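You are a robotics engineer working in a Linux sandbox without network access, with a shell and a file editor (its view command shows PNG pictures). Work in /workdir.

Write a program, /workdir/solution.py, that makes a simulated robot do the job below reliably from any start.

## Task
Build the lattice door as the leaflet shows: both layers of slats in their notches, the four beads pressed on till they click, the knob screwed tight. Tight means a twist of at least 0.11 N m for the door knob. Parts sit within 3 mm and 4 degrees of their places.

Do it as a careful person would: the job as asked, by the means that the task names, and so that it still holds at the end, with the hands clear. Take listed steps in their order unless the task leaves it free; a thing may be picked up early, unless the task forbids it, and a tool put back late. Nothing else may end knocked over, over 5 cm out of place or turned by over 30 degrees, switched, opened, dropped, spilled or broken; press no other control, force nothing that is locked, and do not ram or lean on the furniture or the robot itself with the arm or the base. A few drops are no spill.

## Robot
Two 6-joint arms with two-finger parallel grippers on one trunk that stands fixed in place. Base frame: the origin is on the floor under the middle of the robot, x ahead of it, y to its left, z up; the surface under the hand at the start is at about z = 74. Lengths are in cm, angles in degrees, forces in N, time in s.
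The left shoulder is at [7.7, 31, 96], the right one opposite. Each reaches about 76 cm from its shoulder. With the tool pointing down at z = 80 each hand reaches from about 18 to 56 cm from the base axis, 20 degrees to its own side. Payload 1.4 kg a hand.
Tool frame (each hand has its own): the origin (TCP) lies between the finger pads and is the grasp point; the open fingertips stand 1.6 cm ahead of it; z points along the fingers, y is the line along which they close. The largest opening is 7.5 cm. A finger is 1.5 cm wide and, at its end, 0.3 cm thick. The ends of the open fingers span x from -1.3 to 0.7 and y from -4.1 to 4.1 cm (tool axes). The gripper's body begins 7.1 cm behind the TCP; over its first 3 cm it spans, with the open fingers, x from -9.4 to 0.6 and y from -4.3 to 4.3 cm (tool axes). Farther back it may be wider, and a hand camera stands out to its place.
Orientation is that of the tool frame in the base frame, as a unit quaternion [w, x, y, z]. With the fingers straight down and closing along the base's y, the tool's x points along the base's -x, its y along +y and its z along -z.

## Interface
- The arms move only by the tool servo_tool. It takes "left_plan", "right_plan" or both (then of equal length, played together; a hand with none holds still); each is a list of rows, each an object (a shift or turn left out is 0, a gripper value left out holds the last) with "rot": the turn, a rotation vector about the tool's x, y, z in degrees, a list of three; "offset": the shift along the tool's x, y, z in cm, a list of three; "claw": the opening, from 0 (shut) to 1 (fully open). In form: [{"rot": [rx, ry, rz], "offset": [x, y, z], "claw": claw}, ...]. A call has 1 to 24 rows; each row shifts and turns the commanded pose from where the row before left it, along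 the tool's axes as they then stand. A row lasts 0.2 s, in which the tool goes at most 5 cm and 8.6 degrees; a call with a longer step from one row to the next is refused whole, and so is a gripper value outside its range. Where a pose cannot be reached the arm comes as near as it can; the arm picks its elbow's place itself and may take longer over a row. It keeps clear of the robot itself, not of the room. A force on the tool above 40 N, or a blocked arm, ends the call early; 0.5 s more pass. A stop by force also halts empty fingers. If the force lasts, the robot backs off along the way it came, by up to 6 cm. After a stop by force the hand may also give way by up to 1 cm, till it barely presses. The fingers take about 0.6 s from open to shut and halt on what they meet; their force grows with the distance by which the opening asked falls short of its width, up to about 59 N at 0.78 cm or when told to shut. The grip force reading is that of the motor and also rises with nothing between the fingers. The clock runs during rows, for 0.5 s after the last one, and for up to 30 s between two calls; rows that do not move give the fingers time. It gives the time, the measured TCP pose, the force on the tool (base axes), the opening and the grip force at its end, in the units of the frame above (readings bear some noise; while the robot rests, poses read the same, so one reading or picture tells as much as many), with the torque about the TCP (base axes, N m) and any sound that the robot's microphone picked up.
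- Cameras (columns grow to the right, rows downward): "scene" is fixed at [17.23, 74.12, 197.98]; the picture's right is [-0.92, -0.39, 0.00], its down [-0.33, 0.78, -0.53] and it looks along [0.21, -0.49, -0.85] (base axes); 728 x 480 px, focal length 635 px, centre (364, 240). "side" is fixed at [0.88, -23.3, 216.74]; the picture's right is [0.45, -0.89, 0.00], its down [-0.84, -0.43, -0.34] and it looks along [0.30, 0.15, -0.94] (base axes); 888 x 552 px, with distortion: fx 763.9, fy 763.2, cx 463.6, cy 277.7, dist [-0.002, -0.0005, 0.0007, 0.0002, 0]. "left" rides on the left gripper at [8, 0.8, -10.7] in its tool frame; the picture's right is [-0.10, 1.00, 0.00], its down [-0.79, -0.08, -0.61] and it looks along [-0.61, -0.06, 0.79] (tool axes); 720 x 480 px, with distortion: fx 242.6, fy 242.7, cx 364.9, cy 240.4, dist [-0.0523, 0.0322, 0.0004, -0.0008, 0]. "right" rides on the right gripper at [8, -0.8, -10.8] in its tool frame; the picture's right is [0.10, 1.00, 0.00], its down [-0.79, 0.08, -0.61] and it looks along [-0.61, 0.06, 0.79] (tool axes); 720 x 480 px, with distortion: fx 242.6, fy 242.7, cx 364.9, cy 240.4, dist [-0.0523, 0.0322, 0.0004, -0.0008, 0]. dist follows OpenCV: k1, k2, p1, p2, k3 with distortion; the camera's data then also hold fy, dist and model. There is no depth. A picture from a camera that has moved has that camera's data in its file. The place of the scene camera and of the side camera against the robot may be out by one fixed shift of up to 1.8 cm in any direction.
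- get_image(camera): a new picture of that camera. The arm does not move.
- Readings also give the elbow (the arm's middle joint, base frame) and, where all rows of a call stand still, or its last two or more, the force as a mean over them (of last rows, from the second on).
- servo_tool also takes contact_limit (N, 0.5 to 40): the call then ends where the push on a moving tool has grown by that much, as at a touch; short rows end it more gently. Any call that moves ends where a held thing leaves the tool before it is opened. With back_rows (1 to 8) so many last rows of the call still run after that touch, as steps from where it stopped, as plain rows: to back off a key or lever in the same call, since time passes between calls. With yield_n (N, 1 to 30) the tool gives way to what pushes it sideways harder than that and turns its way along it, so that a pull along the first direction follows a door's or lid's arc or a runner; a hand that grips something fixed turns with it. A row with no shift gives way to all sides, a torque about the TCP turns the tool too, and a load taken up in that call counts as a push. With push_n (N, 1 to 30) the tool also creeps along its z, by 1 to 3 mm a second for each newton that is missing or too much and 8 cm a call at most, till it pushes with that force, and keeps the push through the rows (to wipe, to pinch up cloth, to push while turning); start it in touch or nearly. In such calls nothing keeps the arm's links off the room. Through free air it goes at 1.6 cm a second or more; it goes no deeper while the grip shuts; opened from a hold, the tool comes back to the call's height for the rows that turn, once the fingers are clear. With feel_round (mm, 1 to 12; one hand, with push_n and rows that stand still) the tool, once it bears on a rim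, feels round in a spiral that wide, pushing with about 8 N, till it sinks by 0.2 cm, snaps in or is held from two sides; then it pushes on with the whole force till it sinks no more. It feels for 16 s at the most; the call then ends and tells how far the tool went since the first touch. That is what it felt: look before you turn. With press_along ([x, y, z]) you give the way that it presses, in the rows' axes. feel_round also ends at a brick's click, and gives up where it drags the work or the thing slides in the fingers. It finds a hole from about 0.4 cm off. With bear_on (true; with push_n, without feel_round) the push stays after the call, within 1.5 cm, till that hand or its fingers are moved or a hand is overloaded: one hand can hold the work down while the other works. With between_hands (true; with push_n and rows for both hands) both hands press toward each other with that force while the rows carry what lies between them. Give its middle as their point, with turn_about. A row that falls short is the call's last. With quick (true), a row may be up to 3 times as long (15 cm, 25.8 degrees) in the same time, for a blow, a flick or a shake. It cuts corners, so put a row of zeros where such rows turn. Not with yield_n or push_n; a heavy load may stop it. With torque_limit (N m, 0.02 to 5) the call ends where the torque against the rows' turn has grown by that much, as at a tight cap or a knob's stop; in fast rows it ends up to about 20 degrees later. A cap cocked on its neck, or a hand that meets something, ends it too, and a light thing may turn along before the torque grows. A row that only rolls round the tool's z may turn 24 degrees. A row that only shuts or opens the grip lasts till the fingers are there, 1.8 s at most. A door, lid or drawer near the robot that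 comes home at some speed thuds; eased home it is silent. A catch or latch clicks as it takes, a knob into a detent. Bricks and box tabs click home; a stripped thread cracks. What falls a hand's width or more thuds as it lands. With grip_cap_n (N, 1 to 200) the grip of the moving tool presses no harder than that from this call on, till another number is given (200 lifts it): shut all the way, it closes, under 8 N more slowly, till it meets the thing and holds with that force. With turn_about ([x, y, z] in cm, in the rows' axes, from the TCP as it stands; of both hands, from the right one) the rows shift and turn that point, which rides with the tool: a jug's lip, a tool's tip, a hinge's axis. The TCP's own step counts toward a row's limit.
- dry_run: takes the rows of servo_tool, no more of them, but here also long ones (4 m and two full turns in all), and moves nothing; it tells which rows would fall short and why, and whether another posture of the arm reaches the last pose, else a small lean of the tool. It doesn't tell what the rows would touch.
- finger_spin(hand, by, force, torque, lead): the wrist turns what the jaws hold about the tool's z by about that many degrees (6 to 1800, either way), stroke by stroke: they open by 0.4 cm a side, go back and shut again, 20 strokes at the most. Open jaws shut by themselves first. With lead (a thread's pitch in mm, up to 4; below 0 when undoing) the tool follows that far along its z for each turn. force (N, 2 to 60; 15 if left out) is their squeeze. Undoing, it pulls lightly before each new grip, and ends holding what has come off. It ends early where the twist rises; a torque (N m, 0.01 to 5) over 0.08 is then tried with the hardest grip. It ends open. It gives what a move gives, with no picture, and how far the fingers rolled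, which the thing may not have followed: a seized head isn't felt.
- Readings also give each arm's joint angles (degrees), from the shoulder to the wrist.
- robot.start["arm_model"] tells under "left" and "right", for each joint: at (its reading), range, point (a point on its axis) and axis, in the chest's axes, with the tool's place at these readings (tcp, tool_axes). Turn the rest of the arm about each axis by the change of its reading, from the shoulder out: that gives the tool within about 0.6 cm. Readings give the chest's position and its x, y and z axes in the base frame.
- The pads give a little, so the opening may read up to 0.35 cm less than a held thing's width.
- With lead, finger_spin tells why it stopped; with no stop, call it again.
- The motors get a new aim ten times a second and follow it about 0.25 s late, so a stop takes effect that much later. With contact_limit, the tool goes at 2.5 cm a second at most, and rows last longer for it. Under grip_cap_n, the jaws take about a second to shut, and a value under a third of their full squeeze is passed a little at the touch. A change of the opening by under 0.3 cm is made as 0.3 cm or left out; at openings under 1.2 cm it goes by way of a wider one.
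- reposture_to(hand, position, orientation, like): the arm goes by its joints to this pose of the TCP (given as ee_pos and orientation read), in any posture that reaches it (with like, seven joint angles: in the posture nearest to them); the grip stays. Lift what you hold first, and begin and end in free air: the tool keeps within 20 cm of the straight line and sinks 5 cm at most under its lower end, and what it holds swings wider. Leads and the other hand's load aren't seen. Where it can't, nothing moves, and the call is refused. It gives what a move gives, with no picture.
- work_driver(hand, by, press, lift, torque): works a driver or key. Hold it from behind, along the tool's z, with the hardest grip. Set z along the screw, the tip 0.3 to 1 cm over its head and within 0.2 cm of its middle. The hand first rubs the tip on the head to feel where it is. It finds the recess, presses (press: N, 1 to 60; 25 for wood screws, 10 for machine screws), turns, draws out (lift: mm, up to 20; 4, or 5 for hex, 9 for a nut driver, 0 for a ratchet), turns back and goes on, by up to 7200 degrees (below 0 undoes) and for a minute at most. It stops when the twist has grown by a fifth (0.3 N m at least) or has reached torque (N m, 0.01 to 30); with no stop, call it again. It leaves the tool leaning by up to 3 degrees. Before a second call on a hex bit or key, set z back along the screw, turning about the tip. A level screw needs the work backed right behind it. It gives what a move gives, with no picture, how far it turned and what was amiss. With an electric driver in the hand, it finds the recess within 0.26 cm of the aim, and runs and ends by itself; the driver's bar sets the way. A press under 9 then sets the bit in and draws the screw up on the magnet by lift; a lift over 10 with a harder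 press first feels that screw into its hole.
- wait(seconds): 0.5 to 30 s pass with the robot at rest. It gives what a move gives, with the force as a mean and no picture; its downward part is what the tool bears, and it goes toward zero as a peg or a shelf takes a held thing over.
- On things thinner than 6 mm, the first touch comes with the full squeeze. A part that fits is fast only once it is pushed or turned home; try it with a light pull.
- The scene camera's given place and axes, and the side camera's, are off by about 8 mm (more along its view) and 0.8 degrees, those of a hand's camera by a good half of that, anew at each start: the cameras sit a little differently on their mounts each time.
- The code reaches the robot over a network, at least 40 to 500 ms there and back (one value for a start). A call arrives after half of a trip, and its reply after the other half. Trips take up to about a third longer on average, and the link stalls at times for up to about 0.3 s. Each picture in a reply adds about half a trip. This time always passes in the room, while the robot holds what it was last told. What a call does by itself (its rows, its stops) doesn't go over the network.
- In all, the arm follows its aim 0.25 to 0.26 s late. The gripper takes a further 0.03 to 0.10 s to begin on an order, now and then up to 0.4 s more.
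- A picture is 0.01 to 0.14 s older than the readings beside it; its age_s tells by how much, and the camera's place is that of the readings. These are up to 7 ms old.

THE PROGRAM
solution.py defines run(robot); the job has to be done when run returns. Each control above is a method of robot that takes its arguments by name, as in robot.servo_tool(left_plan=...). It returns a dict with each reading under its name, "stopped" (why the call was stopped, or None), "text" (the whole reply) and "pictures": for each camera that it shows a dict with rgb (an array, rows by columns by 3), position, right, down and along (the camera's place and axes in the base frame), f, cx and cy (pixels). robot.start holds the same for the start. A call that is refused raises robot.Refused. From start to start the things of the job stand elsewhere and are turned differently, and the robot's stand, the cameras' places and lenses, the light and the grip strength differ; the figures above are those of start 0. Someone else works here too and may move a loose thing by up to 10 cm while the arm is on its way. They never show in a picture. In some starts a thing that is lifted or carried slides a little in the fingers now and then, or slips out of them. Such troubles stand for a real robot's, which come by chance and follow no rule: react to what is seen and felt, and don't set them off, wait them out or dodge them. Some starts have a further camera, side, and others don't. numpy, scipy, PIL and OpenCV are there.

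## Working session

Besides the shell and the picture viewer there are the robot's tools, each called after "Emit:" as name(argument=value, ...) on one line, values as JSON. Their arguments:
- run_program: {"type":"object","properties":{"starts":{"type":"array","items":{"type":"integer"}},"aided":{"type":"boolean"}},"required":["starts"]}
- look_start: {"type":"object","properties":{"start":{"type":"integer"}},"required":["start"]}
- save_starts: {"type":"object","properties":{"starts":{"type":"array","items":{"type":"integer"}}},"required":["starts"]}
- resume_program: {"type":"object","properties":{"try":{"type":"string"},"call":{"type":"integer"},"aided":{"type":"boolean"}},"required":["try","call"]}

Start 0 reads:
time_s: 0.0
left_ee_pos: [26.98, 45.45, 101.28]
left_orientation: [-0.001, 0.001, 1.0, 0.004]
left_ft_force: [-0.2, 0.6, 0.2]
left_ft_torque: [0.0, -0.03, 0.0]
left_width: 7.5
left_finger_force: 0.0
left_joint angles: [-31.0, 5.6, 0.0, 91.3, 82.9, 90.5, -31.1]
left_elbow: [9.89, 32.4, 122.29]
right_ee_pos: [35.38, -17.58, 96.22]
right_orientation: [0.0, 0.001, 1.0, 0.002]
right_ft_force: [0.1, 0.3, -0.5]
right_ft_torque: [-0.02, -0.04, 0.0]
right_width: 7.5
right_finger_force: 0.0
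right_joint angles: [20.1, 19.4, 0.0, 85.8, 74.8, 89.8, 20.2]
right_elbow: [16.1, -26.29, 120.89]
chest position: [-0.0, 0.0, 96.02]
chest axes: [[1.0, 0.0, 0.0], [0.0, 1.0, 0.0], [0.0, 0.0, 1.0]]
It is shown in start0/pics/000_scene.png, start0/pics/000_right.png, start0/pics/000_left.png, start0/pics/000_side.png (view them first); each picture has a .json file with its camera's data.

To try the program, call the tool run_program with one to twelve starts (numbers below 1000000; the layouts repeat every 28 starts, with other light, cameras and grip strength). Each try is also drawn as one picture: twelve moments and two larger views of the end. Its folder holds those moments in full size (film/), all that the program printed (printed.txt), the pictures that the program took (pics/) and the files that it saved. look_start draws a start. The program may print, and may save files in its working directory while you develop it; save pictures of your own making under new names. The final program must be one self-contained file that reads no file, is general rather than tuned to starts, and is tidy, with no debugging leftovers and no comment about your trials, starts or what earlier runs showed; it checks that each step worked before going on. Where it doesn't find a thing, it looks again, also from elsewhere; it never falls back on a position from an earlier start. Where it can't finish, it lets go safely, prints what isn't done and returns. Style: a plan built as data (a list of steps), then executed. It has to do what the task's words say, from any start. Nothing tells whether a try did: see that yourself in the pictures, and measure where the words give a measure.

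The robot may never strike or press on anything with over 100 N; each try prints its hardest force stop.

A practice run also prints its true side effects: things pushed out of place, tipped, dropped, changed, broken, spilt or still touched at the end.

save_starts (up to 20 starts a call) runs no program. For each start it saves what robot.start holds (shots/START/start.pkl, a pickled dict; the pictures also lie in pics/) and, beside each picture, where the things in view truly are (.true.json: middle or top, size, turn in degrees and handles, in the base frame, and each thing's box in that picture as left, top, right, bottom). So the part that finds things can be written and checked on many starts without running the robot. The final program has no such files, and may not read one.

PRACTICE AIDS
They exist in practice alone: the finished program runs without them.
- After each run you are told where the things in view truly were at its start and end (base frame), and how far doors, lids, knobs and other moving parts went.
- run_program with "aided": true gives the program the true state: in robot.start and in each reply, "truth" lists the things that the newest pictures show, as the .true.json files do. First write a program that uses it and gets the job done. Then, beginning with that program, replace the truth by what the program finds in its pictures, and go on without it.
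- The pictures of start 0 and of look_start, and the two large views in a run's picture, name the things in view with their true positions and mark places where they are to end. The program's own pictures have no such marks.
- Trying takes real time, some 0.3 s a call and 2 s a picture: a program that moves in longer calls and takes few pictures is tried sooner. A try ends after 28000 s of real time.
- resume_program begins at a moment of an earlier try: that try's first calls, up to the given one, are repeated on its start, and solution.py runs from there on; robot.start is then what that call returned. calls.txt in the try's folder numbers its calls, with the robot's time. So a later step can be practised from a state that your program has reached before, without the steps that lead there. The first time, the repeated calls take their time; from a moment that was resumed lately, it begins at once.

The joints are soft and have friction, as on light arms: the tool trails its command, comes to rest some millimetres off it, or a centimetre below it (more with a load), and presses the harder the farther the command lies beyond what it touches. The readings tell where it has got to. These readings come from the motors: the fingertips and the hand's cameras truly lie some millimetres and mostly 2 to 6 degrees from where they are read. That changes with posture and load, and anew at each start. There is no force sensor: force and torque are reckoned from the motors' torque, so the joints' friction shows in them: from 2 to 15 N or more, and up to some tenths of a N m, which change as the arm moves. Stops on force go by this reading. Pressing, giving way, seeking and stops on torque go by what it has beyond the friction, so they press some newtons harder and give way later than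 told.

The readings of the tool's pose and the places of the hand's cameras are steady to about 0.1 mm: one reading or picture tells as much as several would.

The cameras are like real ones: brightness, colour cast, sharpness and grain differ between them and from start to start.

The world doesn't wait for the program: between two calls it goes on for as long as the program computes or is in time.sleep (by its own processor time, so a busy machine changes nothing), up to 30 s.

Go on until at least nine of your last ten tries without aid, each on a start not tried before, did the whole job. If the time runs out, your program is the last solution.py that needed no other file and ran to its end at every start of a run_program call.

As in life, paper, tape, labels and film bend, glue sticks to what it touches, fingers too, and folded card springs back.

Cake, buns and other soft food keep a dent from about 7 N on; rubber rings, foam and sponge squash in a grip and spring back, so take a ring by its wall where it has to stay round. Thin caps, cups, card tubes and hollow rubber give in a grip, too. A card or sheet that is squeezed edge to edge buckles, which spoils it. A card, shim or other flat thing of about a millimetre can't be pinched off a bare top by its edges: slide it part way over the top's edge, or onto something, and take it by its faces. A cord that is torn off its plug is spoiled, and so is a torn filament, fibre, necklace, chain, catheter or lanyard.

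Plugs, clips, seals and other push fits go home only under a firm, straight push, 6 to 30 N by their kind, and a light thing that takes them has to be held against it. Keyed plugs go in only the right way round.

```bash
cd /workdir; ls -laR . | head -60; for f in start0/pics/*.json; do echo $f; cat $f; echo; done; nproc; free -g; python3 -c "import cv2, scipy, numpy; print(cv2.__version__, scipy.__version__, numpy.__version__)"; pip list 2>/dev/null
```

```text
.:
total 16
drwxr-xr-x  4 agent agent 4096 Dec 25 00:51 .
drwxr-xr-x 22 root  root  4096 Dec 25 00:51 ..
drwxr-xr-x  2 agent agent 4096 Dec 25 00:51 pics
drwxr-xr-x  3 agent agent 4096 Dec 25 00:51 start0

./pics:
total 8
drwxr-xr-x 2 agent agent 4096 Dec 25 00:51 .
drwxr-xr-x 4 agent agent 4096 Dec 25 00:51 ..

./start0:
total 12
drwxr-xr-x 3 agent agent 4096 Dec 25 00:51 .
drwxr-xr-x 4 agent agent 4096 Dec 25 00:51 ..
drwxr-xr-x 2 agent agent 4096 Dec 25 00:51 pics

./start0/pics:
total 2428
drwxr-xr-x 2 agent agent   4096 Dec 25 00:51 .
drwxr-xr-x 3 agent agent   4096 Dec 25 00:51 ..
-rw-r--r-- 1 agent agent    273 Jan  1  1970 000_left.json
-rw-r--r-- 1 agent agent 571995 Jan  1  1970 000_left.png
-rw-r--r-- 1 agent agent    274 Jan  1  1970 000_right.json
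-rw-r--r-- 1 agent agent 449854 Jan  1  1970 000_right.png
-rw-r--r-- 1 agent agent    196 Jan  1  1970 000_scene.json
-rw-r--r-- 1 agent agent 617837 Jan  1  1970 000_scene.png
-rw-r--r-- 1 agent agent    272 Jan  1  1970 000_side.json
-rw-r--r-- 1 agent agent 819024 Jan  1  1970 000_side.png
start0/pics/000_left.json
{"position": [18.89, 46.18, 111.97], "right": [0.1006, 0.9949, 0.0094], "down": [0.7875, -0.0854, 0.6104], "along": [0.6082, -0.054, -0.792], "f": 242.6, "cx": 364.9, "cy": 240.4, "fy": 242.7, "dist": [-0.0523, 0.0322, 0.0004, -0.0008, 0], "model": "radial", "age_s": 0.05}
start0/pics/000_right.json
{"position": [27.42, -18.37, 107.02], "right": [-0.0942, 0.9956, 0.0044], "down": [0.7877, 0.0719, 0.6119], "along": [0.6087, 0.0612, -0.791], "f": 242.6, "cx": 364.9, "cy": 240.4, "fy": 242.7, "dist": [-0.0523, 0.0322, 0.0004, -0.0008, 0], "model": "radial", "age_s": 0.03}
start0/pics/000_scene.json
{"position": [17.23, 74.12, 197.98], "right": [-0.9214, -0.3886, 0.0], "down": [-0.3288, 0.7796, -0.533], "along": [0.2071, -0.4911, -0.8461], "f": 635.0, "cx": 364.0, "cy": 240.0, "age_s": 0.071}
start0/pics/000_side.json
{"position": [0.88, -23.3, 216.74], "right": [0.4542, -0.8909, 0.0], "down": [-0.8394, -0.4279, -0.3351], "along": [0.2985, 0.1522, -0.9422], "f": 763.9, "cx": 463.6, "cy": 277.7, "fy": 763.2, "dist": [-0.002, -0.0005, 0.0007, 0.0002, 0], "model": "radial", "age_s": 0.04}
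2
               total        used        free      shared  buff/cache   available
Mem:               3           0           3           0           0           3
Swap:              0           0           0
4.12.0 1.16.1 2.3.5
```

View /workdir/start0/pics/000_scene.png

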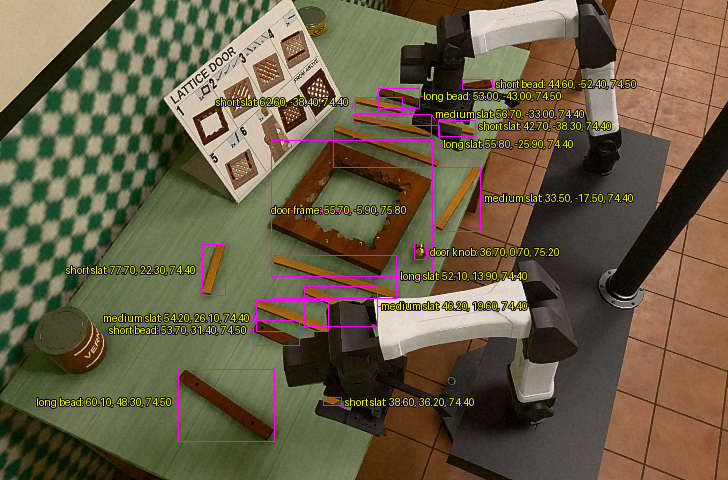

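View /workdir/start0/pics/000_right.png

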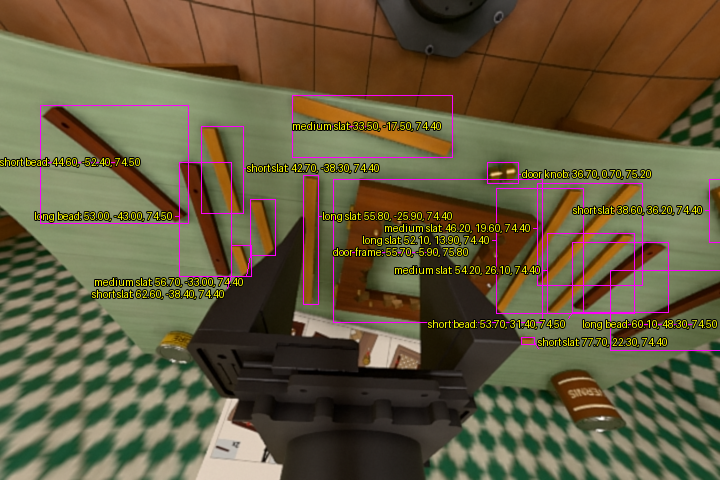

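View /workdir/start0/pics/000_left.png

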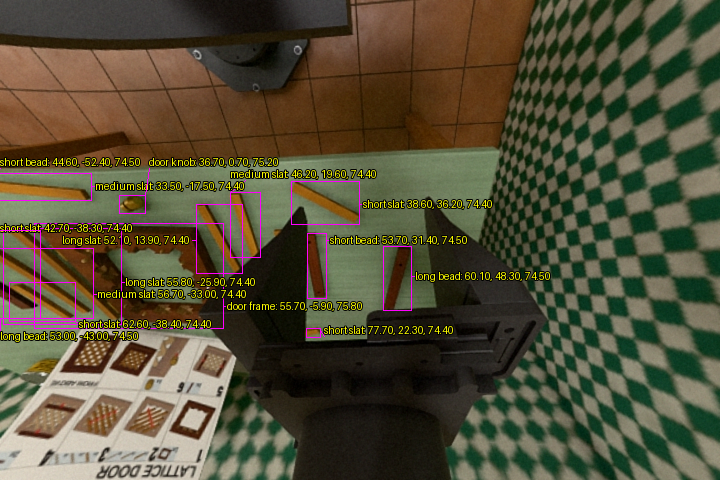

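View /workdir/start0/pics/000_side.png

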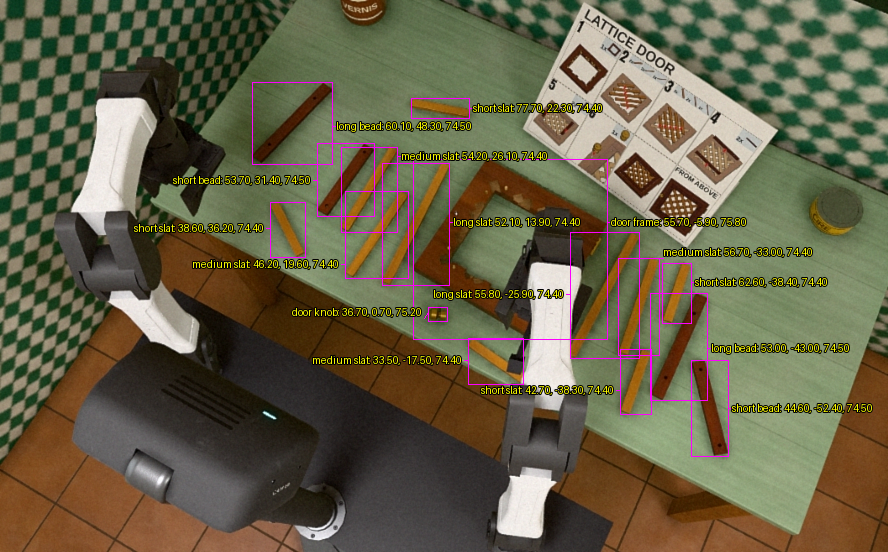

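Emit:
save_starts(starts=[0,1,2,3,4,5,6,7,8,9,10,11,12,13])

```text
shots/0: start.pkl, pics/000_scene.true.json, pics/000_right.true.json, pics/000_left.true.json, pics/000_side.true.json
shots/1: start.pkl, pics/000_scene.true.json, pics/000_right.true.json, pics/000_left.true.json, pics/000_side.true.json
shots/2: start.pkl, pics/000_scene.true.json, pics/000_right.true.json, pics/000_left.true.json, pics/000_side.true.json
shots/3: start.pkl, pics/000_scene.true.json, pics/000_right.true.json, pics/000_left.true.json, pics/000_side.true.json
shots/4: start.pkl, pics/000_scene.true.json, pics/000_right.true.json, pics/000_left.true.json, pics/000_side.true.json
shots/5: start.pkl, pics/000_scene.true.json, pics/000_right.true.json, pics/000_left.true.json, pics/000_side.true.json
shots/6: start.pkl, pics/000_scene.true.json, pics/000_right.true.json, pics/000_left.true.json, pics/000_side.true.json
shots/7: start.pkl, pics/000_scene.true.json, pics/000_right.true.json, pics/000_left.true.json, pics/000_side.true.json
shots/8: start.pkl, pics/000_scene.true.json, pics/000_right.true.json, pics/000_left.true.json, pics/000_side.true.json
shots/9: start.pkl, pics/000_scene.true.json, pics/000_right.true.json, pics/000_left.true.json, pics/000_side.true.json
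shots/10: start.pkl, pics/000_scene.true.json, pics/000_right.true.json, pics/000_left.true.json, pics/000_side.true.json
shots/11: start.pkl, pics/000_scene.true.json, pics/000_right.true.json, pics/000_left.true.json, pics/000_side.true.json
shots/12: start.pkl, pics/000_scene.true.json, pics/000_right.true.json, pics/000_left.true.json, pics/000_side.true.json
shots/13: start.pkl, pics/000_scene.true.json, pics/000_right.true.json, pics/000_left.true.json, pics/000_side.true.json
```

Emit:
look_start(start=1)

```text
time_s: 0.0
left_ee_pos: [36.12, 30.33, 96.36]
left_orientation: [0.006, 0.003, 1.0, 0.003]
left_ft_force: [1.5, -0.5, 0.2]
left_ft_torque: [-0.02, -0.03, 0.02]
left_width: 7.5
left_finger_force: 0.0
left_joint angles: [-0.3, 15.4, 0.0, 90.6, 73.3, 90.4, -0.8]
left_elbow: [15.01, 30.09, 121.38]
right_ee_pos: [29.38, -40.7, 95.89]
right_orientation: [-0.003, -0.001, 1.0, -0.003]
right_ft_force: [0.1, 0.7, -0.6]
right_ft_torque: [-0.03, -0.04, -0.01]
right_width: 7.5
right_finger_force: 0.0
right_joint angles: [-20.8, 5.9, 0.0, 103.2, 71.1, 90.5, -20.8]
right_elbow: [10.41, -31.7, 122.29]
chest position: [0.0, 0.01, 96.0]
chest axes: [[1.0, 0.0004, 0.0], [-0.0004, 1.0, 0.0], [0.0, 0.0, 1.0]]
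pictures: runs/002_start1/pics/000_scene.png, runs/002_start1/pics/000_right.png, runs/002_start1/pics/000_left.png, runs/002_start1/pics/000_side.png
```

```bash
cd /workdir; cat shots/0/pics/000_scene.true.json | python3 -m json.tool --compact; ls shots/0 shots/0/pics; python3 -c "
import pickle
d=pickle.load(open('shots/0/start.pkl','rb'))
for k,v in d.items():
    if k!='pictures': print(k,':',v)
for c,p in d['pictures'].items():
    print(c,{k:(v if k!='rgb' else v.shape) for k,v in p.items()})
"
```

```text
{"time_s":0.0,"things":[{"name":"door frame","centre":[55.7,-5.9,75.8],"size":[28.7,28.0,3.5],"yaw":-94.0,"tilt":0,"foot_top_z":[74.0,77.5],"box":[271,140,432,276]},{"name":"long slat","centre":[52.1,13.9,74.4],"size":[28.6,1.8,0.9],"yaw":4.0,"tilt":0,"foot_top_z":[74.0,74.9],"box":[273,255,396,298]},{"name":"medium slat","centre":[46.2,19.6,74.4],"size":[20.6,1.8,0.9],"yaw":-3.0,"tilt":0,"foot_top_z":[74.0,74.9],"box":[304,286,377,326]},{"name":"medium slat","centre":[54.2,26.1,74.4],"size":[20.6,1.8,0.9],"yaw":1.0,"tilt":0,"foot_top_z":[74.0,74.9],"box":[256,300,328,331]},{"name":"short slat","centre":[38.6,36.2,74.4],"size":[12.6,1.8,0.9],"yaw":56.0,"tilt":0,"foot_top_z":[74.0,74.9],"box":[323,397,341,405]},{"name":"short slat","centre":[77.7,22.3,74.4],"size":[12.6,1.8,0.9],"yaw":-75.0,"tilt":0,"foot_top_z":[74.0,74.9],"box":[202,244,225,295]},{"name":"long slat","centre":[55.8,-25.9,74.4],"size":[28.6,1.8,0.9],"yaw":-2.0,"tilt":0,"foot_top_z":[74.0,74.9],"box":[333,125,439,167]},{"name":"medium slat","centre":[56.7,-33.0,74.4],"size":[20.6,1.8,0.9],"yaw":6.0,"tilt":0,"foot_top_z":[74.0,74.9],"box":[353,114,431,137]},{"name":"medium slat","centre":[33.5,-17.5,74.4],"size":[20.6,1.8,0.9],"yaw":82.0,"tilt":0,"foot_top_z":[74.0,74.9],"box":[435,167,480,231]},{"name":"short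 slat","centre":[42.7,-38.3,74.4],"size":[12.6,1.8,0.9],"yaw":-175.0,"tilt":0,"foot_top_z":[74.0,74.9],"box":[438,120,475,136]},{"name":"short slat","centre":[62.6,-38.4,74.4],"size":[12.6,1.8,0.9],"yaw":5.0,"tilt":0,"foot_top_z":[74.0,74.9],"box":[355,97,402,113]},{"name":"long bead","centre":[60.1,48.3,74.5],"size":[22.4,2.4,1.0],"yaw":-10.0,"tilt":0,"foot_top_z":[74.0,75.0],"box":[178,369,274,441]},{"name":"short bead","centre":[53.7,31.4,74.5],"size":[2.4,17.5,1.0],"yaw":87.0,"tilt":0,"foot_top_z":[74.0,75.0],"box":[253,320,299,345]},{"name":"long bead","centre":[53.0,-43.0,74.5],"size":[22.4,2.4,1.0],"yaw":0.0,"tilt":0,"foot_top_z":[74.0,75.0],"box":[378,88,419,108]},{"name":"short bead","centre":[44.6,-52.4,74.5],"size":[2.4,17.5,1.0],"yaw":-54.0,"tilt":0,"foot_top_z":[74.0,75.0],"box":[462,79,492,89]},{"name":"door knob","centre":[36.7,0.7,75.2],"size":[2.5,2.5,3.3],"yaw":-68.0,"tilt":84,"foot_top_z":[73.8,76.6],"box":[414,243,426,259]}]}
shots/0:
pics
start.pkl

shots/0/pics:
000_left.json
000_left.png
000_left.true.json
000_right.json
000_right.png
000_right.true.json
000_scene.json
000_scene.png
000_scene.true.json
000_side.json
000_side.png
000_side.true.json
stopped : None
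text : time_s: 0.0
left_ee_pos: [26.98, 45.45, 101.28]
left_orientation: [-0.001, 0.001, 1.0, 0.004]
left_ft_force: [-0.2, 0.6, 0.2]
left_ft_torque: [0.0, -0.03, 0.0]
left_width: 7.5
left_finger_force: 0.0
left_joint angles: [-31.0, 5.6, 0.0, 91.3, 82.9, 90.5, -31.1]
left_elbow: [9.89, 32.4, 122.29]
right_ee_pos: [35.38, -17.58, 96.22]
right_orientation: [0.0, 0.001, 1.0, 0.002]
right_ft_force: [0.1, 0.3, -0.5]
right_ft_torque: [-0.02, -0.04, 0.0]
right_width: 7.5
right_finger_force: 0.0
right_joint angles: [20.1, 19.4, 0.0, 85.8, 74.8, 89.8, 20.2]
right_elbow: [16.1, -26.29, 120.89]
chest position: [-0.0, 0.0, 96.02]
chest axes: [[1.0, 0.0, 0.0], [0.0, 1.0, 0.0], [0.0, 0.0, 1.0]]
time_s : 0.0
left_ee_pos : [26.98, 45.45, 101.28]
left_orientation : [-0.001, 0.001, 1.0, 0.004]
left_ft_force : [-0.2, 0.6, 0.2]
left_ft_torque : [0.0, -0.03, 0.0]
left_width : 7.5
left_finger_force : 0.0
left_joint angles : [-31.0, 5.6, 0.0, 91.3, 82.9, 90.5, -31.1]
left_elbow : [9.89, 32.4, 122.29]
right_ee_pos : [35.38, -17.58, 96.22]
right_orientation : [0.0, 0.001, 1.0, 0.002]
right_ft_force : [0.1, 0.3, -0.5]
right_ft_torque : [-0.02, -0.04, 0.0]
right_width : 7.5
right_finger_force : 0.0
right_joint angles : [20.1, 19.4, 0.0, 85.8, 74.8, 89.8, 20.2]
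right_elbow : [16.1, -26.29, 120.89]
chest position : [-0.0, 0.0, 96.02]
chest axes : [[1.0, 0.0, 0.0], [0.0, 1.0, 0.0], [0.0, 0.0, 1.0]]
arm_model : {'left': {'at': [-31.03, 5.59, 0.0, 91.27, 82.94, 90.49, -31.11], 'range': [[-148.0, 173.0], [-88.0, 118.0], [0.0, 0.0], [2.0, 175.0], [-88.0, 88.0], [2.0, 178.0], [-118.0, 118.0]], 'point': [[6.0, 30.0, -4.09], [7.72, 31.03, 0.0], [7.72, 31.03, 0.0], [9.92, 32.35, 26.27], [31.38, 45.26, 29.31], [34.78, 47.31, 21.92], [31.39, 45.31, 18.38]], 'axis': [[0.0, 0.0, -1.0], [-0.5155, 0.8569, 0.0], [0.0, 0.0, 0.0], [-0.5155, 0.8569, 0.0], [-0.5155, 0.8569, 0.0], [0.8569, 0.5155, 0.0036], [0.0013, -0.0092, 1.0]], 'slides': [False, False, False, False, False, False, False], 'tcp': [26.98, 45.44, 5.28], 'tool_axes': [[-1.0, 0.0015, 0.0013], [0.0015, 1.0, 0.0092], [-0.0013, 0.0092, -1.0]]}, 'right': {'at': [20.09, 19.39, 0.0, 85.81, 74.75, 89.76, 20.18], 'range': [[-148.0, 173.0], [-88.0, 118.0], [0.0, 0.0], [2.0, 175.0], [-88.0, 88.0], [2.0, 178.0], [-118.0, 118.0]], 'point': [[6.0, -30.0, -4.09], [7.88, -29.31, 0.0], [7.88, -29.31, 0.0], [16.11, -26.3, 24.9], [39.79, -17.64, 24.26], [43.51, -16.28, 16.87], [39.79, -17.62, 13.33]], 'axis': [[0.0, 0.0, 1.0], [-0.3435, 0.9391, 0.0], [0.0, 0.0, 0.0], [-0.3435, 0.9391, 0.0], [-0.3435, 0.9391, 0.0], [-0.9391, -0.3435, -0.0006], [-0.0008, 0.0041, -1.0]], 'slides': [False, False, False, False, False, False, False], 'tcp': [35.38, -17.56, 0.24], 'tool_axes': [[-1.0, 0.0015, 0.0008], [0.0015, 1.0, 0.0041], [-0.0008, 0.0041, -1.0]]}}
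scene {'position': array([ 17.23,  74.12, 197.98]), 'right': array([-0.9214, -0.3886,  0.    ]), 'down': array([-0.3288,  0.7796, -0.533 ]), 'along': array([ 0.2071, -0.4911, -0.8461]), 'f': 635.0, 'cx': 364.0, 'cy': 240.0, 'age_s': 0.071, 'rgb': (480, 728, 3)}
right {'position': array([ 27.42, -18.37, 107.02]), 'right': array([-0.0942,  0.9956,  0.0044]), 'down': array([0.7877, 0.0719, 0.6119]), 'along': array([ 0.6087,  0.0612, -0.791 ]), 'f': 242.6, 'cx': 364.9, 'cy': 240.4, 'fy': 242.7, 'dist': array([-0.0523,  0.0322,  0.0004, -0.0008,  0.    ]), 'model': 'radial', 'age_s': 0.03, 'rgb': (480, 720, 3)}
left {'position': array([ 18.89,  46.18, 111.97]), 'right': array([0.1006, 0.9949, 0.0094]), 'down': array([ 0.7875, -0.0854,  0.6104]), 'along': array([ 0.6082, -0.054 , -0.792 ]), 'f': 242.6, 'cx': 364.9, 'cy': 240.4, 'fy': 242.7, 'dist': array([-0.0523,  0.0322,  0.0004, -0.0008,  0.    ]), 'model': 'radial', 'age_s': 0.05, 'rgb': (480, 720, 3)}
side {'position': array([  0.88, -23.3 , 216.74]), 'right': array([ 0.4542, -0.8909,  0.    ]), 'down': array([-0.8394, -0.4279, -0.3351]), 'along': array([ 0.2985,  0.1522, -0.9422]), 'f': 763.9, 'cx': 463.6, 'cy': 277.7, 'fy': 763.2, 'dist': array([-0.002 , -0.0005,  0.0007,  0.0002,  0.    ]), 'model': 'radial', 'age_s': 0.04, 'rgb': (552, 888, 3)}
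```

View /workdir/runs/002_start1/pics/000_scene.png

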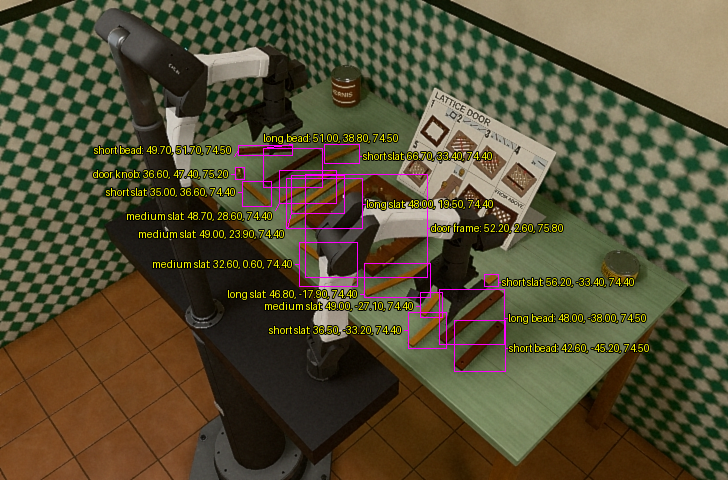

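View /workdir/runs/002_start1/pics/000_side.png

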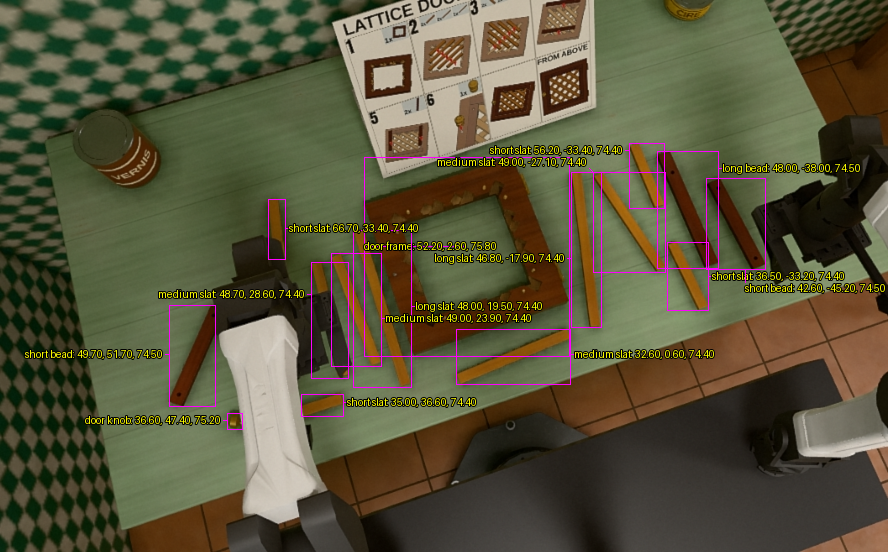

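Emit:
save_starts(starts=[14,15,16,17,18,19,20,21,22,23,24,25,26,27])

```text
shots/14: start.pkl, pics/000_scene.true.json, pics/000_right.true.json, pics/000_left.true.json, pics/000_side.true.json
shots/15: start.pkl, pics/000_scene.true.json, pics/000_right.true.json, pics/000_left.true.json, pics/000_side.true.json
shots/16: start.pkl, pics/000_scene.true.json, pics/000_right.true.json, pics/000_left.true.json, pics/000_side.true.json
shots/17: start.pkl, pics/000_scene.true.json, pics/000_right.true.json, pics/000_left.true.json, pics/000_side.true.json
shots/18: start.pkl, pics/000_scene.true.json, pics/000_right.true.json, pics/000_left.true.json, pics/000_side.true.json
shots/19: start.pkl, pics/000_scene.true.json, pics/000_right.true.json, pics/000_left.true.json, pics/000_side.true.json
shots/20: start.pkl, pics/000_scene.true.json, pics/000_right.true.json, pics/000_left.true.json, pics/000_side.true.json
shots/21: start.pkl, pics/000_scene.true.json, pics/000_right.true.json, pics/000_left.true.json, pics/000_side.true.json
shots/22: start.pkl, pics/000_scene.true.json, pics/000_right.true.json, pics/000_left.true.json, pics/000_side.true.json
shots/23: start.pkl, pics/000_scene.true.json, pics/000_right.true.json, pics/000_left.true.json, pics/000_side.true.json
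shots/24: start.pkl, pics/000_scene.true.json, pics/000_right.true.json, pics/000_left.true.json, pics/000_side.true.json
shots/25: start.pkl, pics/000_scene.true.json, pics/000_right.true.json, pics/000_left.true.json, pics/000_side.true.json
shots/26: start.pkl, pics/000_scene.true.json, pics/000_right.true.json, pics/000_left.true.json, pics/000_side.true.json
shots/27: start.pkl, pics/000_scene.true.json, pics/000_right.true.json, pics/000_left.true.json, pics/000_side.true.json
```

```bash
cd /workdir; mkdir -p tools v; cat > tools/lay.py <<'E'
import json,glob,pickle,numpy as np,cv2
for s in range(28):
    T={}
    for f in glob.glob(f'shots/{s}/pics/*.true.json'):
        for t in json.load(open(f))['things']:
            T[(t['name'],tuple(t['centre']))]=t
    d=pickle.load(open(f'shots/{s}/start.pkl','rb'))
    print(s,list(d['pictures']),len(T),'scene',d['pictures']['scene']['position'],d['pictures']['scene']['f'],d['pictures']['scene']['rgb'].shape,'L',d['left_ee_pos'],'R',d['right_ee_pos'],d['chest position'])
    for k,t in sorted(T.items()):
        if t['name'] in('door frame','door knob'): print('    ',t['name'],t['centre'],t['size'],t['yaw'],t['tilt'],t['foot_top_z'])
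E
python3 tools/lay.py
```

```text
0 ['scene', 'right', 'left', 'side'] 16 scene [ 17.23  74.12 197.98] 635.0 (480, 728, 3) L [26.98, 45.45, 101.28] R [35.38, -17.58, 96.22] [-0.0, 0.0, 96.02]
     door frame [55.7, -5.9, 75.8] [28.7, 28.0, 3.5] -94.0 0 [74.0, 77.5]
     door knob [36.7, 0.7, 75.2] [2.5, 2.5, 3.3] -68.0 84 [73.8, 76.6]
1 ['scene', 'right', 'left', 'side'] 16 scene [-39.54 -92.98 209.1 ] 659.4 (480, 728, 3) L [36.12, 30.33, 96.36] R [29.38, -40.7, 95.89] [0.0, 0.01, 96.0]
     door frame [52.2, 2.6, 75.8] [28.7, 28.0, 3.5] -89.0 0 [74.0, 77.5]
     door knob [36.6, 47.4, 75.2] [2.5, 2.5, 3.3] -115.0 84 [73.8, 76.6]
2 ['scene', 'right', 'left', 'side'] 16 scene [ 20.3   57.22 176.91] 447.8 (480, 728, 3) L [23.26, 49.35, 100.04] R [28.64, -42.93, 96.1] [0.01, -0.0, 96.01]
     door frame [51.7, 1.9, 75.8] [28.7, 28.0, 3.5] 91.0 0 [74.0, 77.5]
     door knob [43.8, 43.2, 75.2] [2.5, 2.5, 3.3] 126.0 84 [73.8, 76.6]
3 ['scene', 'right', 'left', 'side'] 16 scene [-31.86 -90.82 229.26] 659.4 (480, 728, 3) L [33.45, 27.29, 96.35] R [30.27, -39.56, 96.1] [-0.01, -0.01, 95.99]
     door frame [45.2, 2.6, 75.8] [28.7, 28.0, 3.5] 3.0 0 [74.0, 77.5]
     door knob [27.8, 39.0, 75.2] [2.5, 2.5, 3.3] 53.0 84 [73.8, 76.6]
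4 ['scene', 'right', 'left', 'side'] 16 scene [-64.5  -97.36 204.48] 659.4 (480, 728, 3) L [32.55, 22.28, 96.27] R [28.05, -43.15, 96.1] [-0.01, 0.01, 96.0]
     door frame [47.3, 0.1, 75.8] [28.7, 28.0, 3.5] -85.0 0 [74.0, 77.5]
     door knob [61.5, 20.9, 75.2] [2.5, 2.5, 3.3] -38.0 84 [73.8, 76.6]
5 ['scene', 'right', 'left', 'side'] 16 scene [ -70.86 -168.99  216.21] 659.4 (480, 728, 3) L [27.76, 43.85, 98.22] R [33.43, -20.96, 96.29] [-0.01, -0.01, 96.0]
     door frame [50.8, -16.0, 75.8] [28.7, 28.0, 3.5] -84.0 0 [74.0, 77.5]
     door knob [32.0, 35.6, 75.2] [2.5, 2.5, 3.3] 7.0 84 [73.8, 76.6]
6 ['scene', 'right', 'left', 'side'] 16 scene [ -47.   -135.89  184.85] 659.4 (480, 728, 3) L [30.57, 13.28, 96.3] R [35.04, -18.2, 96.26] [-0.01, -0.02, 96.0]
     door frame [54.1, -10.5, 75.8] [28.7, 28.0, 3.5] -90.0 0 [74.0, 77.5]
     door knob [46.2, 9.8, 75.2] [2.5, 2.5, 3.3] 100.0 84 [73.8, 76.6]
7 ['scene', 'right', 'left', 'side'] 16 scene [  67.08 -121.16  164.09] 586.2 (480, 728, 3) L [33.21, 21.19, 96.23] R [31.76, -10.14, 96.28] [0.02, 0.0, 95.99]
     door frame [52.3, -6.2, 75.8] [28.7, 28.0, 3.5] -91.0 0 [74.0, 77.5]
     door knob [33.1, 49.9, 75.2] [2.5, 2.5, 3.3] -42.0 84 [73.8, 76.6]
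8 ['scene', 'right', 'left', 'side'] 16 scene [ 28.53 -65.51 176.96] 402.3 (480, 728, 3) L [29.17, 16.24, 98.43] R [27.75, -44.36, 95.97] [-0.01, -0.0, 96.01]
     door frame [54.2, -4.4, 75.8] [28.7, 28.0, 3.5] -89.0 0 [74.0, 77.5]
     door knob [56.2, 37.5, 75.2] [2.5, 2.5, 3.3] -61.0 84 [73.8, 76.6]
9 ['scene', 'right', 'left', 'side'] 16 scene [ 11.25 -65.65 172.82] 450.3 (480, 728, 3) L [28.48, 17.5, 101.08] R [27.58, -44.6, 96.11] [0.0, -0.0, 96.01]
     door frame [44.7, -4.6, 75.8] [28.7, 28.0, 3.5] 88.0 0 [74.0, 77.5]
     door knob [28.1, 45.0, 75.2] [2.5, 2.5, 3.3] 78.0 84 [73.8, 76.6]
10 ['scene', 'right', 'left', 'side'] 16 scene [ 77.17 -81.53 148.18] 446.9 (480, 728, 3) L [32.75, 21.94, 96.45] R [28.93, -41.58, 95.99] [-0.01, -0.01, 96.02]
     door frame [42.0, -3.1, 75.8] [28.7, 28.0, 3.5] 90.0 0 [74.0, 77.5]
     door knob [36.5, 47.8, 75.2] [2.5, 2.5, 3.3] 114.0 84 [73.8, 76.6]
11 ['scene', 'right', 'left', 'side'] 16 scene [ 64.13  72.13 156.24] 471.6 (480, 728, 3) L [29.36, 15.94, 101.3] R [31.2, -11.3, 99.21] [-0.01, 0.01, 95.98]
     door frame [39.3, -6.1, 75.8] [28.7, 28.0, 3.5] -90.0 0 [74.0, 77.5]
     door knob [34.1, 45.9, 75.2] [2.5, 2.5, 3.3] -40.0 84 [73.8, 76.6]
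12 ['scene', 'right', 'left', 'side'] 16 scene [ 78.83 -95.42 157.19] 421.0 (480, 728, 3) L [28.91, 41.99, 99.85] R [22.67, -50.45, 100.03] [0.01, 0.0, 95.99]
     door frame [46.7, -12.9, 75.8] [28.7, 28.0, 3.5] 179.0 0 [74.0, 77.5]
     door knob [29.1, 8.1, 75.2] [2.5, 2.5, 3.3] -114.0 84 [73.8, 76.6]
13 ['scene', 'right', 'left', 'side'] 16 scene [ 88.97  88.22 144.57] 575.4 (480, 728, 3) L [33.34, 26.37, 101.28] R [29.56, -40.85, 95.97] [-0.0, 0.01, 96.0]
     door frame [51.4, 0.9, 75.8] [28.7, 28.0, 3.5] -94.0 0 [74.0, 77.5]
     door knob [61.1, 50.8, 75.2] [2.5, 2.5, 3.3] 170.0 84 [73.8, 76.6]
14 ['scene', 'right', 'left', 'side'] 16 scene [  60.79 -121.65  165.02] 603.1 (480, 728, 3) L [33.74, 20.44, 96.28] R [28.22, -43.92, 96.2] [0.0, -0.01, 96.0]
     door frame [44.1, -3.7, 75.8] [28.7, 28.0, 3.5] -88.0 0 [74.0, 77.5]
     door knob [46.2, 38.3, 75.2] [2.5, 2.5, 3.3] 160.0 84 [73.8, 76.6]
15 ['scene', 'right', 'left', 'side'] 16 scene [ 67.08  87.12 153.88] 542.8 (480, 728, 3) L [31.62, 23.51, 96.26] R [27.05, -3.78, 99.5] [-0.02, -0.01, 95.99]
     door frame [34.3, 0.2, 75.8] [28.7, 28.0, 3.5] -89.0 0 [74.0, 77.5]
     door knob [21.8, 43.4, 75.2] [2.5, 2.5, 3.3] 179.0 84 [73.8, 76.6]
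16 ['scene', 'right', 'left', 'side'] 16 scene [ 67.21 -64.44 166.97] 424.5 (480, 728, 3) L [33.91, 19.68, 96.29] R [29.04, -41.67, 96.19] [0.01, -0.0, 96.0]
     door frame [44.4, 4.4, 75.8] [28.7, 28.0, 3.5] 95.0 0 [74.0, 77.5]
     door knob [37.1, 30.8, 75.2] [2.5, 2.5, 3.3] 99.0 84 [73.8, 76.6]
17 ['scene', 'right', 'left', 'side'] 16 scene [ 72.27  67.08 166.04] 472.4 (480, 728, 3) L [35.03, 32.63, 96.31] R [29.86, -40.46, 98.26] [-0.0, 0.0, 96.01]
     door frame [45.4, 0.7, 75.8] [28.7, 28.0, 3.5] -92.0 0 [74.0, 77.5]
     door knob [43.9, 56.7, 75.2] [2.5, 2.5, 3.3] 169.0 84 [73.8, 76.6]
18 ['scene', 'right', 'left', 'side'] 16 scene [ 82.19 -87.6  150.13] 431.5 (480, 728, 3) L [28.13, 43.98, 96.16] R [24.13, -48.71, 96.21] [0.02, -0.02, 96.0]
     door frame [50.1, -13.8, 75.8] [28.7, 28.0, 3.5] -92.0 0 [74.0, 77.5]
     door knob [30.0, 24.9, 75.2] [2.5, 2.5, 3.3] -166.0 84 [73.8, 76.6]
19 ['scene', 'right', 'left', 'side'] 16 scene [ 70.3   73.05 146.11] 490.6 (480, 728, 3) L [31.65, 10.47, 96.4] R [29.95, -14.62, 96.38] [-0.0, 0.0, 96.0]
     door frame [46.3, -8.8, 75.8] [28.7, 28.0, 3.5] -179.0 0 [74.0, 77.5]
     door knob [43.4, 23.7, 75.2] [2.5, 2.5, 3.3] 173.0 84 [73.8, 76.6]
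20 ['scene', 'right', 'left', 'side'] 16 scene [ 70.75  52.33 165.92] 470.7 (480, 728, 3) L [27.39, 44.35, 100.17] R [29.64, -15.23, 102.59] [0.01, -0.0, 96.02]
     door frame [48.0, -10.9, 75.8] [28.7, 28.0, 3.5] -90.0 0 [74.0, 77.5]
     door knob [68.2, 23.0, 75.2] [2.5, 2.5, 3.3] 173.0 84 [73.8, 76.6]
21 ['scene', 'right', 'left', 'side'] 16 scene [ 32.07  53.59 178.13] 467.2 (480, 728, 3) L [26.05, 46.58, 96.33] R [26.46, -46.2, 96.25] [-0.01, 0.02, 96.01]
     door frame [53.5, -7.9, 75.8] [28.7, 28.0, 3.5] -91.0 0 [74.0, 77.5]
     door knob [40.1, 34.8, 75.2] [2.5, 2.5, 3.3] -175.0 84 [73.8, 76.6]
22 ['scene', 'right', 'left', 'side'] 16 scene [ 32.16 -75.48 165.57] 426.1 (480, 728, 3) L [31.15, 23.98, 96.36] R [29.05, -41.59, 96.18] [-0.01, -0.0, 96.0]
     door frame [41.9, 0.7, 75.8] [28.7, 28.0, 3.5] -6.0 0 [74.0, 77.5]
     door knob [41.5, 53.9, 75.2] [2.5, 2.5, 3.3] 113.0 84 [73.8, 76.6]
23 ['scene', 'right', 'left', 'side'] 16 scene [ 81.69  61.76 153.79] 504.5 (480, 728, 3) L [30.67, 12.96, 96.29] R [28.98, -16.44, 99.84] [-0.01, -0.0, 96.01]
     door frame [46.4, -11.6, 75.8] [28.7, 28.0, 3.5] -92.0 0 [74.0, 77.5]
     door knob [29.4, 35.8, 75.2] [2.5, 2.5, 3.3] 138.0 84 [73.8, 76.6]
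24 ['scene', 'right', 'left', 'side'] 16 scene [ 76.34  87.26 148.89] 467.3 (480, 728, 3) L [23.22, 49.77, 96.13] R [28.56, -42.66, 95.97] [0.0, -0.02, 96.02]
     door frame [51.7, 0.9, 75.8] [28.7, 28.0, 3.5] -90.0 0 [74.0, 77.5]
     door knob [53.3, 33.9, 75.2] [2.5, 2.5, 3.3] -172.0 84 [73.8, 76.6]
25 ['scene', 'right', 'left', 'side'] 16 scene [ 27.73 -59.48 169.17] 387.7 (480, 728, 3) L [30.11, 32.21, 96.31] R [30.86, -38.11, 96.01] [-0.0, 0.01, 96.01]
     door frame [56.5, 6.1, 75.8] [28.7, 28.0, 3.5] -94.0 0 [74.0, 77.5]
     door knob [34.0, 33.3, 75.2] [2.5, 2.5, 3.3] 136.0 84 [73.8, 76.6]
26 ['scene', 'right', 'left', 'side'] 16 scene [ 25.23  68.11 160.63] 404.3 (480, 728, 3) L [24.73, 48.05, 98.79] R [27.43, -44.53, 96.2] [-0.0, 0.01, 96.0]
     door frame [56.5, -5.2, 75.8] [28.7, 28.0, 3.5] -15.0 0 [74.0, 77.5]
     door knob [35.9, 49.4, 75.2] [2.5, 2.5, 3.3] -171.0 84 [73.8, 76.6]
27 ['scene', 'right', 'left', 'side'] 16 scene [ -56.7  -111.84  205.57] 659.4 (480, 728, 3) L [30.22, 14.11, 96.39] R [31.86, -9.75, 96.36] [-0.01, -0.01, 95.98]
     door frame [36.2, -3.2, 75.8] [28.7, 28.0, 3.5] -180.0 0 [74.0, 77.5]
     door knob [29.8, 26.1, 75.2] [2.5, 2.5, 3.3] -42.0 84 [73.8, 76.6]
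```

```bash
cd /workdir; cat > tools/lay2.py <<'E'
import json,glob,pickle,numpy as np,cv2
tiles=[]
for s in range(28):
    T={}
    for f in glob.glob(f'shots/{s}/pics/*.true.json'):
        for t in json.load(open(f))['things']:
            T[(t['name'],tuple(t['centre']))]=t
    S=2.6
    im=np.full((int(95*S),int(150*S),3),255,np.uint8)
    P=lambda x,y:(int((75-y)*S),int((92-x)*S))
    for sy in (30,-30):
        cv2.circle(im,P(6,sy),3,(0,0,0),-1)
        cv2.circle(im,P(6,sy),int(55*S),(200,200,200),1)
    for t in T.values():
        a=np.radians(t['yaw']);u=np.array([np.cos(a),np.sin(a)]);v=np.array([-u[1],u[0]])
        c=np.array(t['centre'][:2]);sx,sy=t['size'][:2]
        pts=np.array([P(*(c+i*u*sx/2+j*v*sy/2)) for i,j in((1,1),(1,-1),(-1,-1),(-1,1))])
        col=(0,160,255) if 'slat' in t['name'] else (0,0,140) if 'bead' in t['name'] else (255,0,0) if 'knob' in t['name'] else (0,0,0)
        if 'frame' in t['name']:
            cv2.polylines(im,[pts],True,col,1); cv2.arrowedLine(im,P(*c),P(*(c+u*10)),(0,0,255),1)
        else: cv2.fillPoly(im,[pts],col)
    cv2.putText(im,str(s),(5,20),0,0.7,(0,0,0),2)
    cv2.rectangle(im,(0,0),(im.shape[1]-1,im.shape[0]-1),(0,0,0),1)
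    tiles.append(im)
cv2.imwrite('v/lay.png',np.vstack([np.hstack(tiles[i*4:i*4+4]) for i in range(7)]))
t=[]
for s in range(28):
    d=pickle.load(open(f'shots/{s}/start.pkl','rb'))
    t.append(cv2.resize(d['pictures']['scene']['rgb'][...,::-1],(485,320),interpolation=cv2.INTER_AREA))
cv2.imwrite('v/sc1.png',np.vstack([np.hstack(t[i*4:i*4+4]) for i in range(4)]))
cv2.imwrite('v/sc2.png',np.vstack([np.hstack(t[i*4:i*4+4]) for i in range(4,7)]))
d=pickle.load(open(f'shots/0/start.pkl','rb'))
cv2.imwrite('v/leaf.png',cv2.resize(d['pictures']['side']['rgb'][0:250,510:790,::-1],None,fx=5,fy=5,interpolation=cv2.INTER_CUBIC))
E
python3 tools/lay2.py
```

```text
(no output)
```

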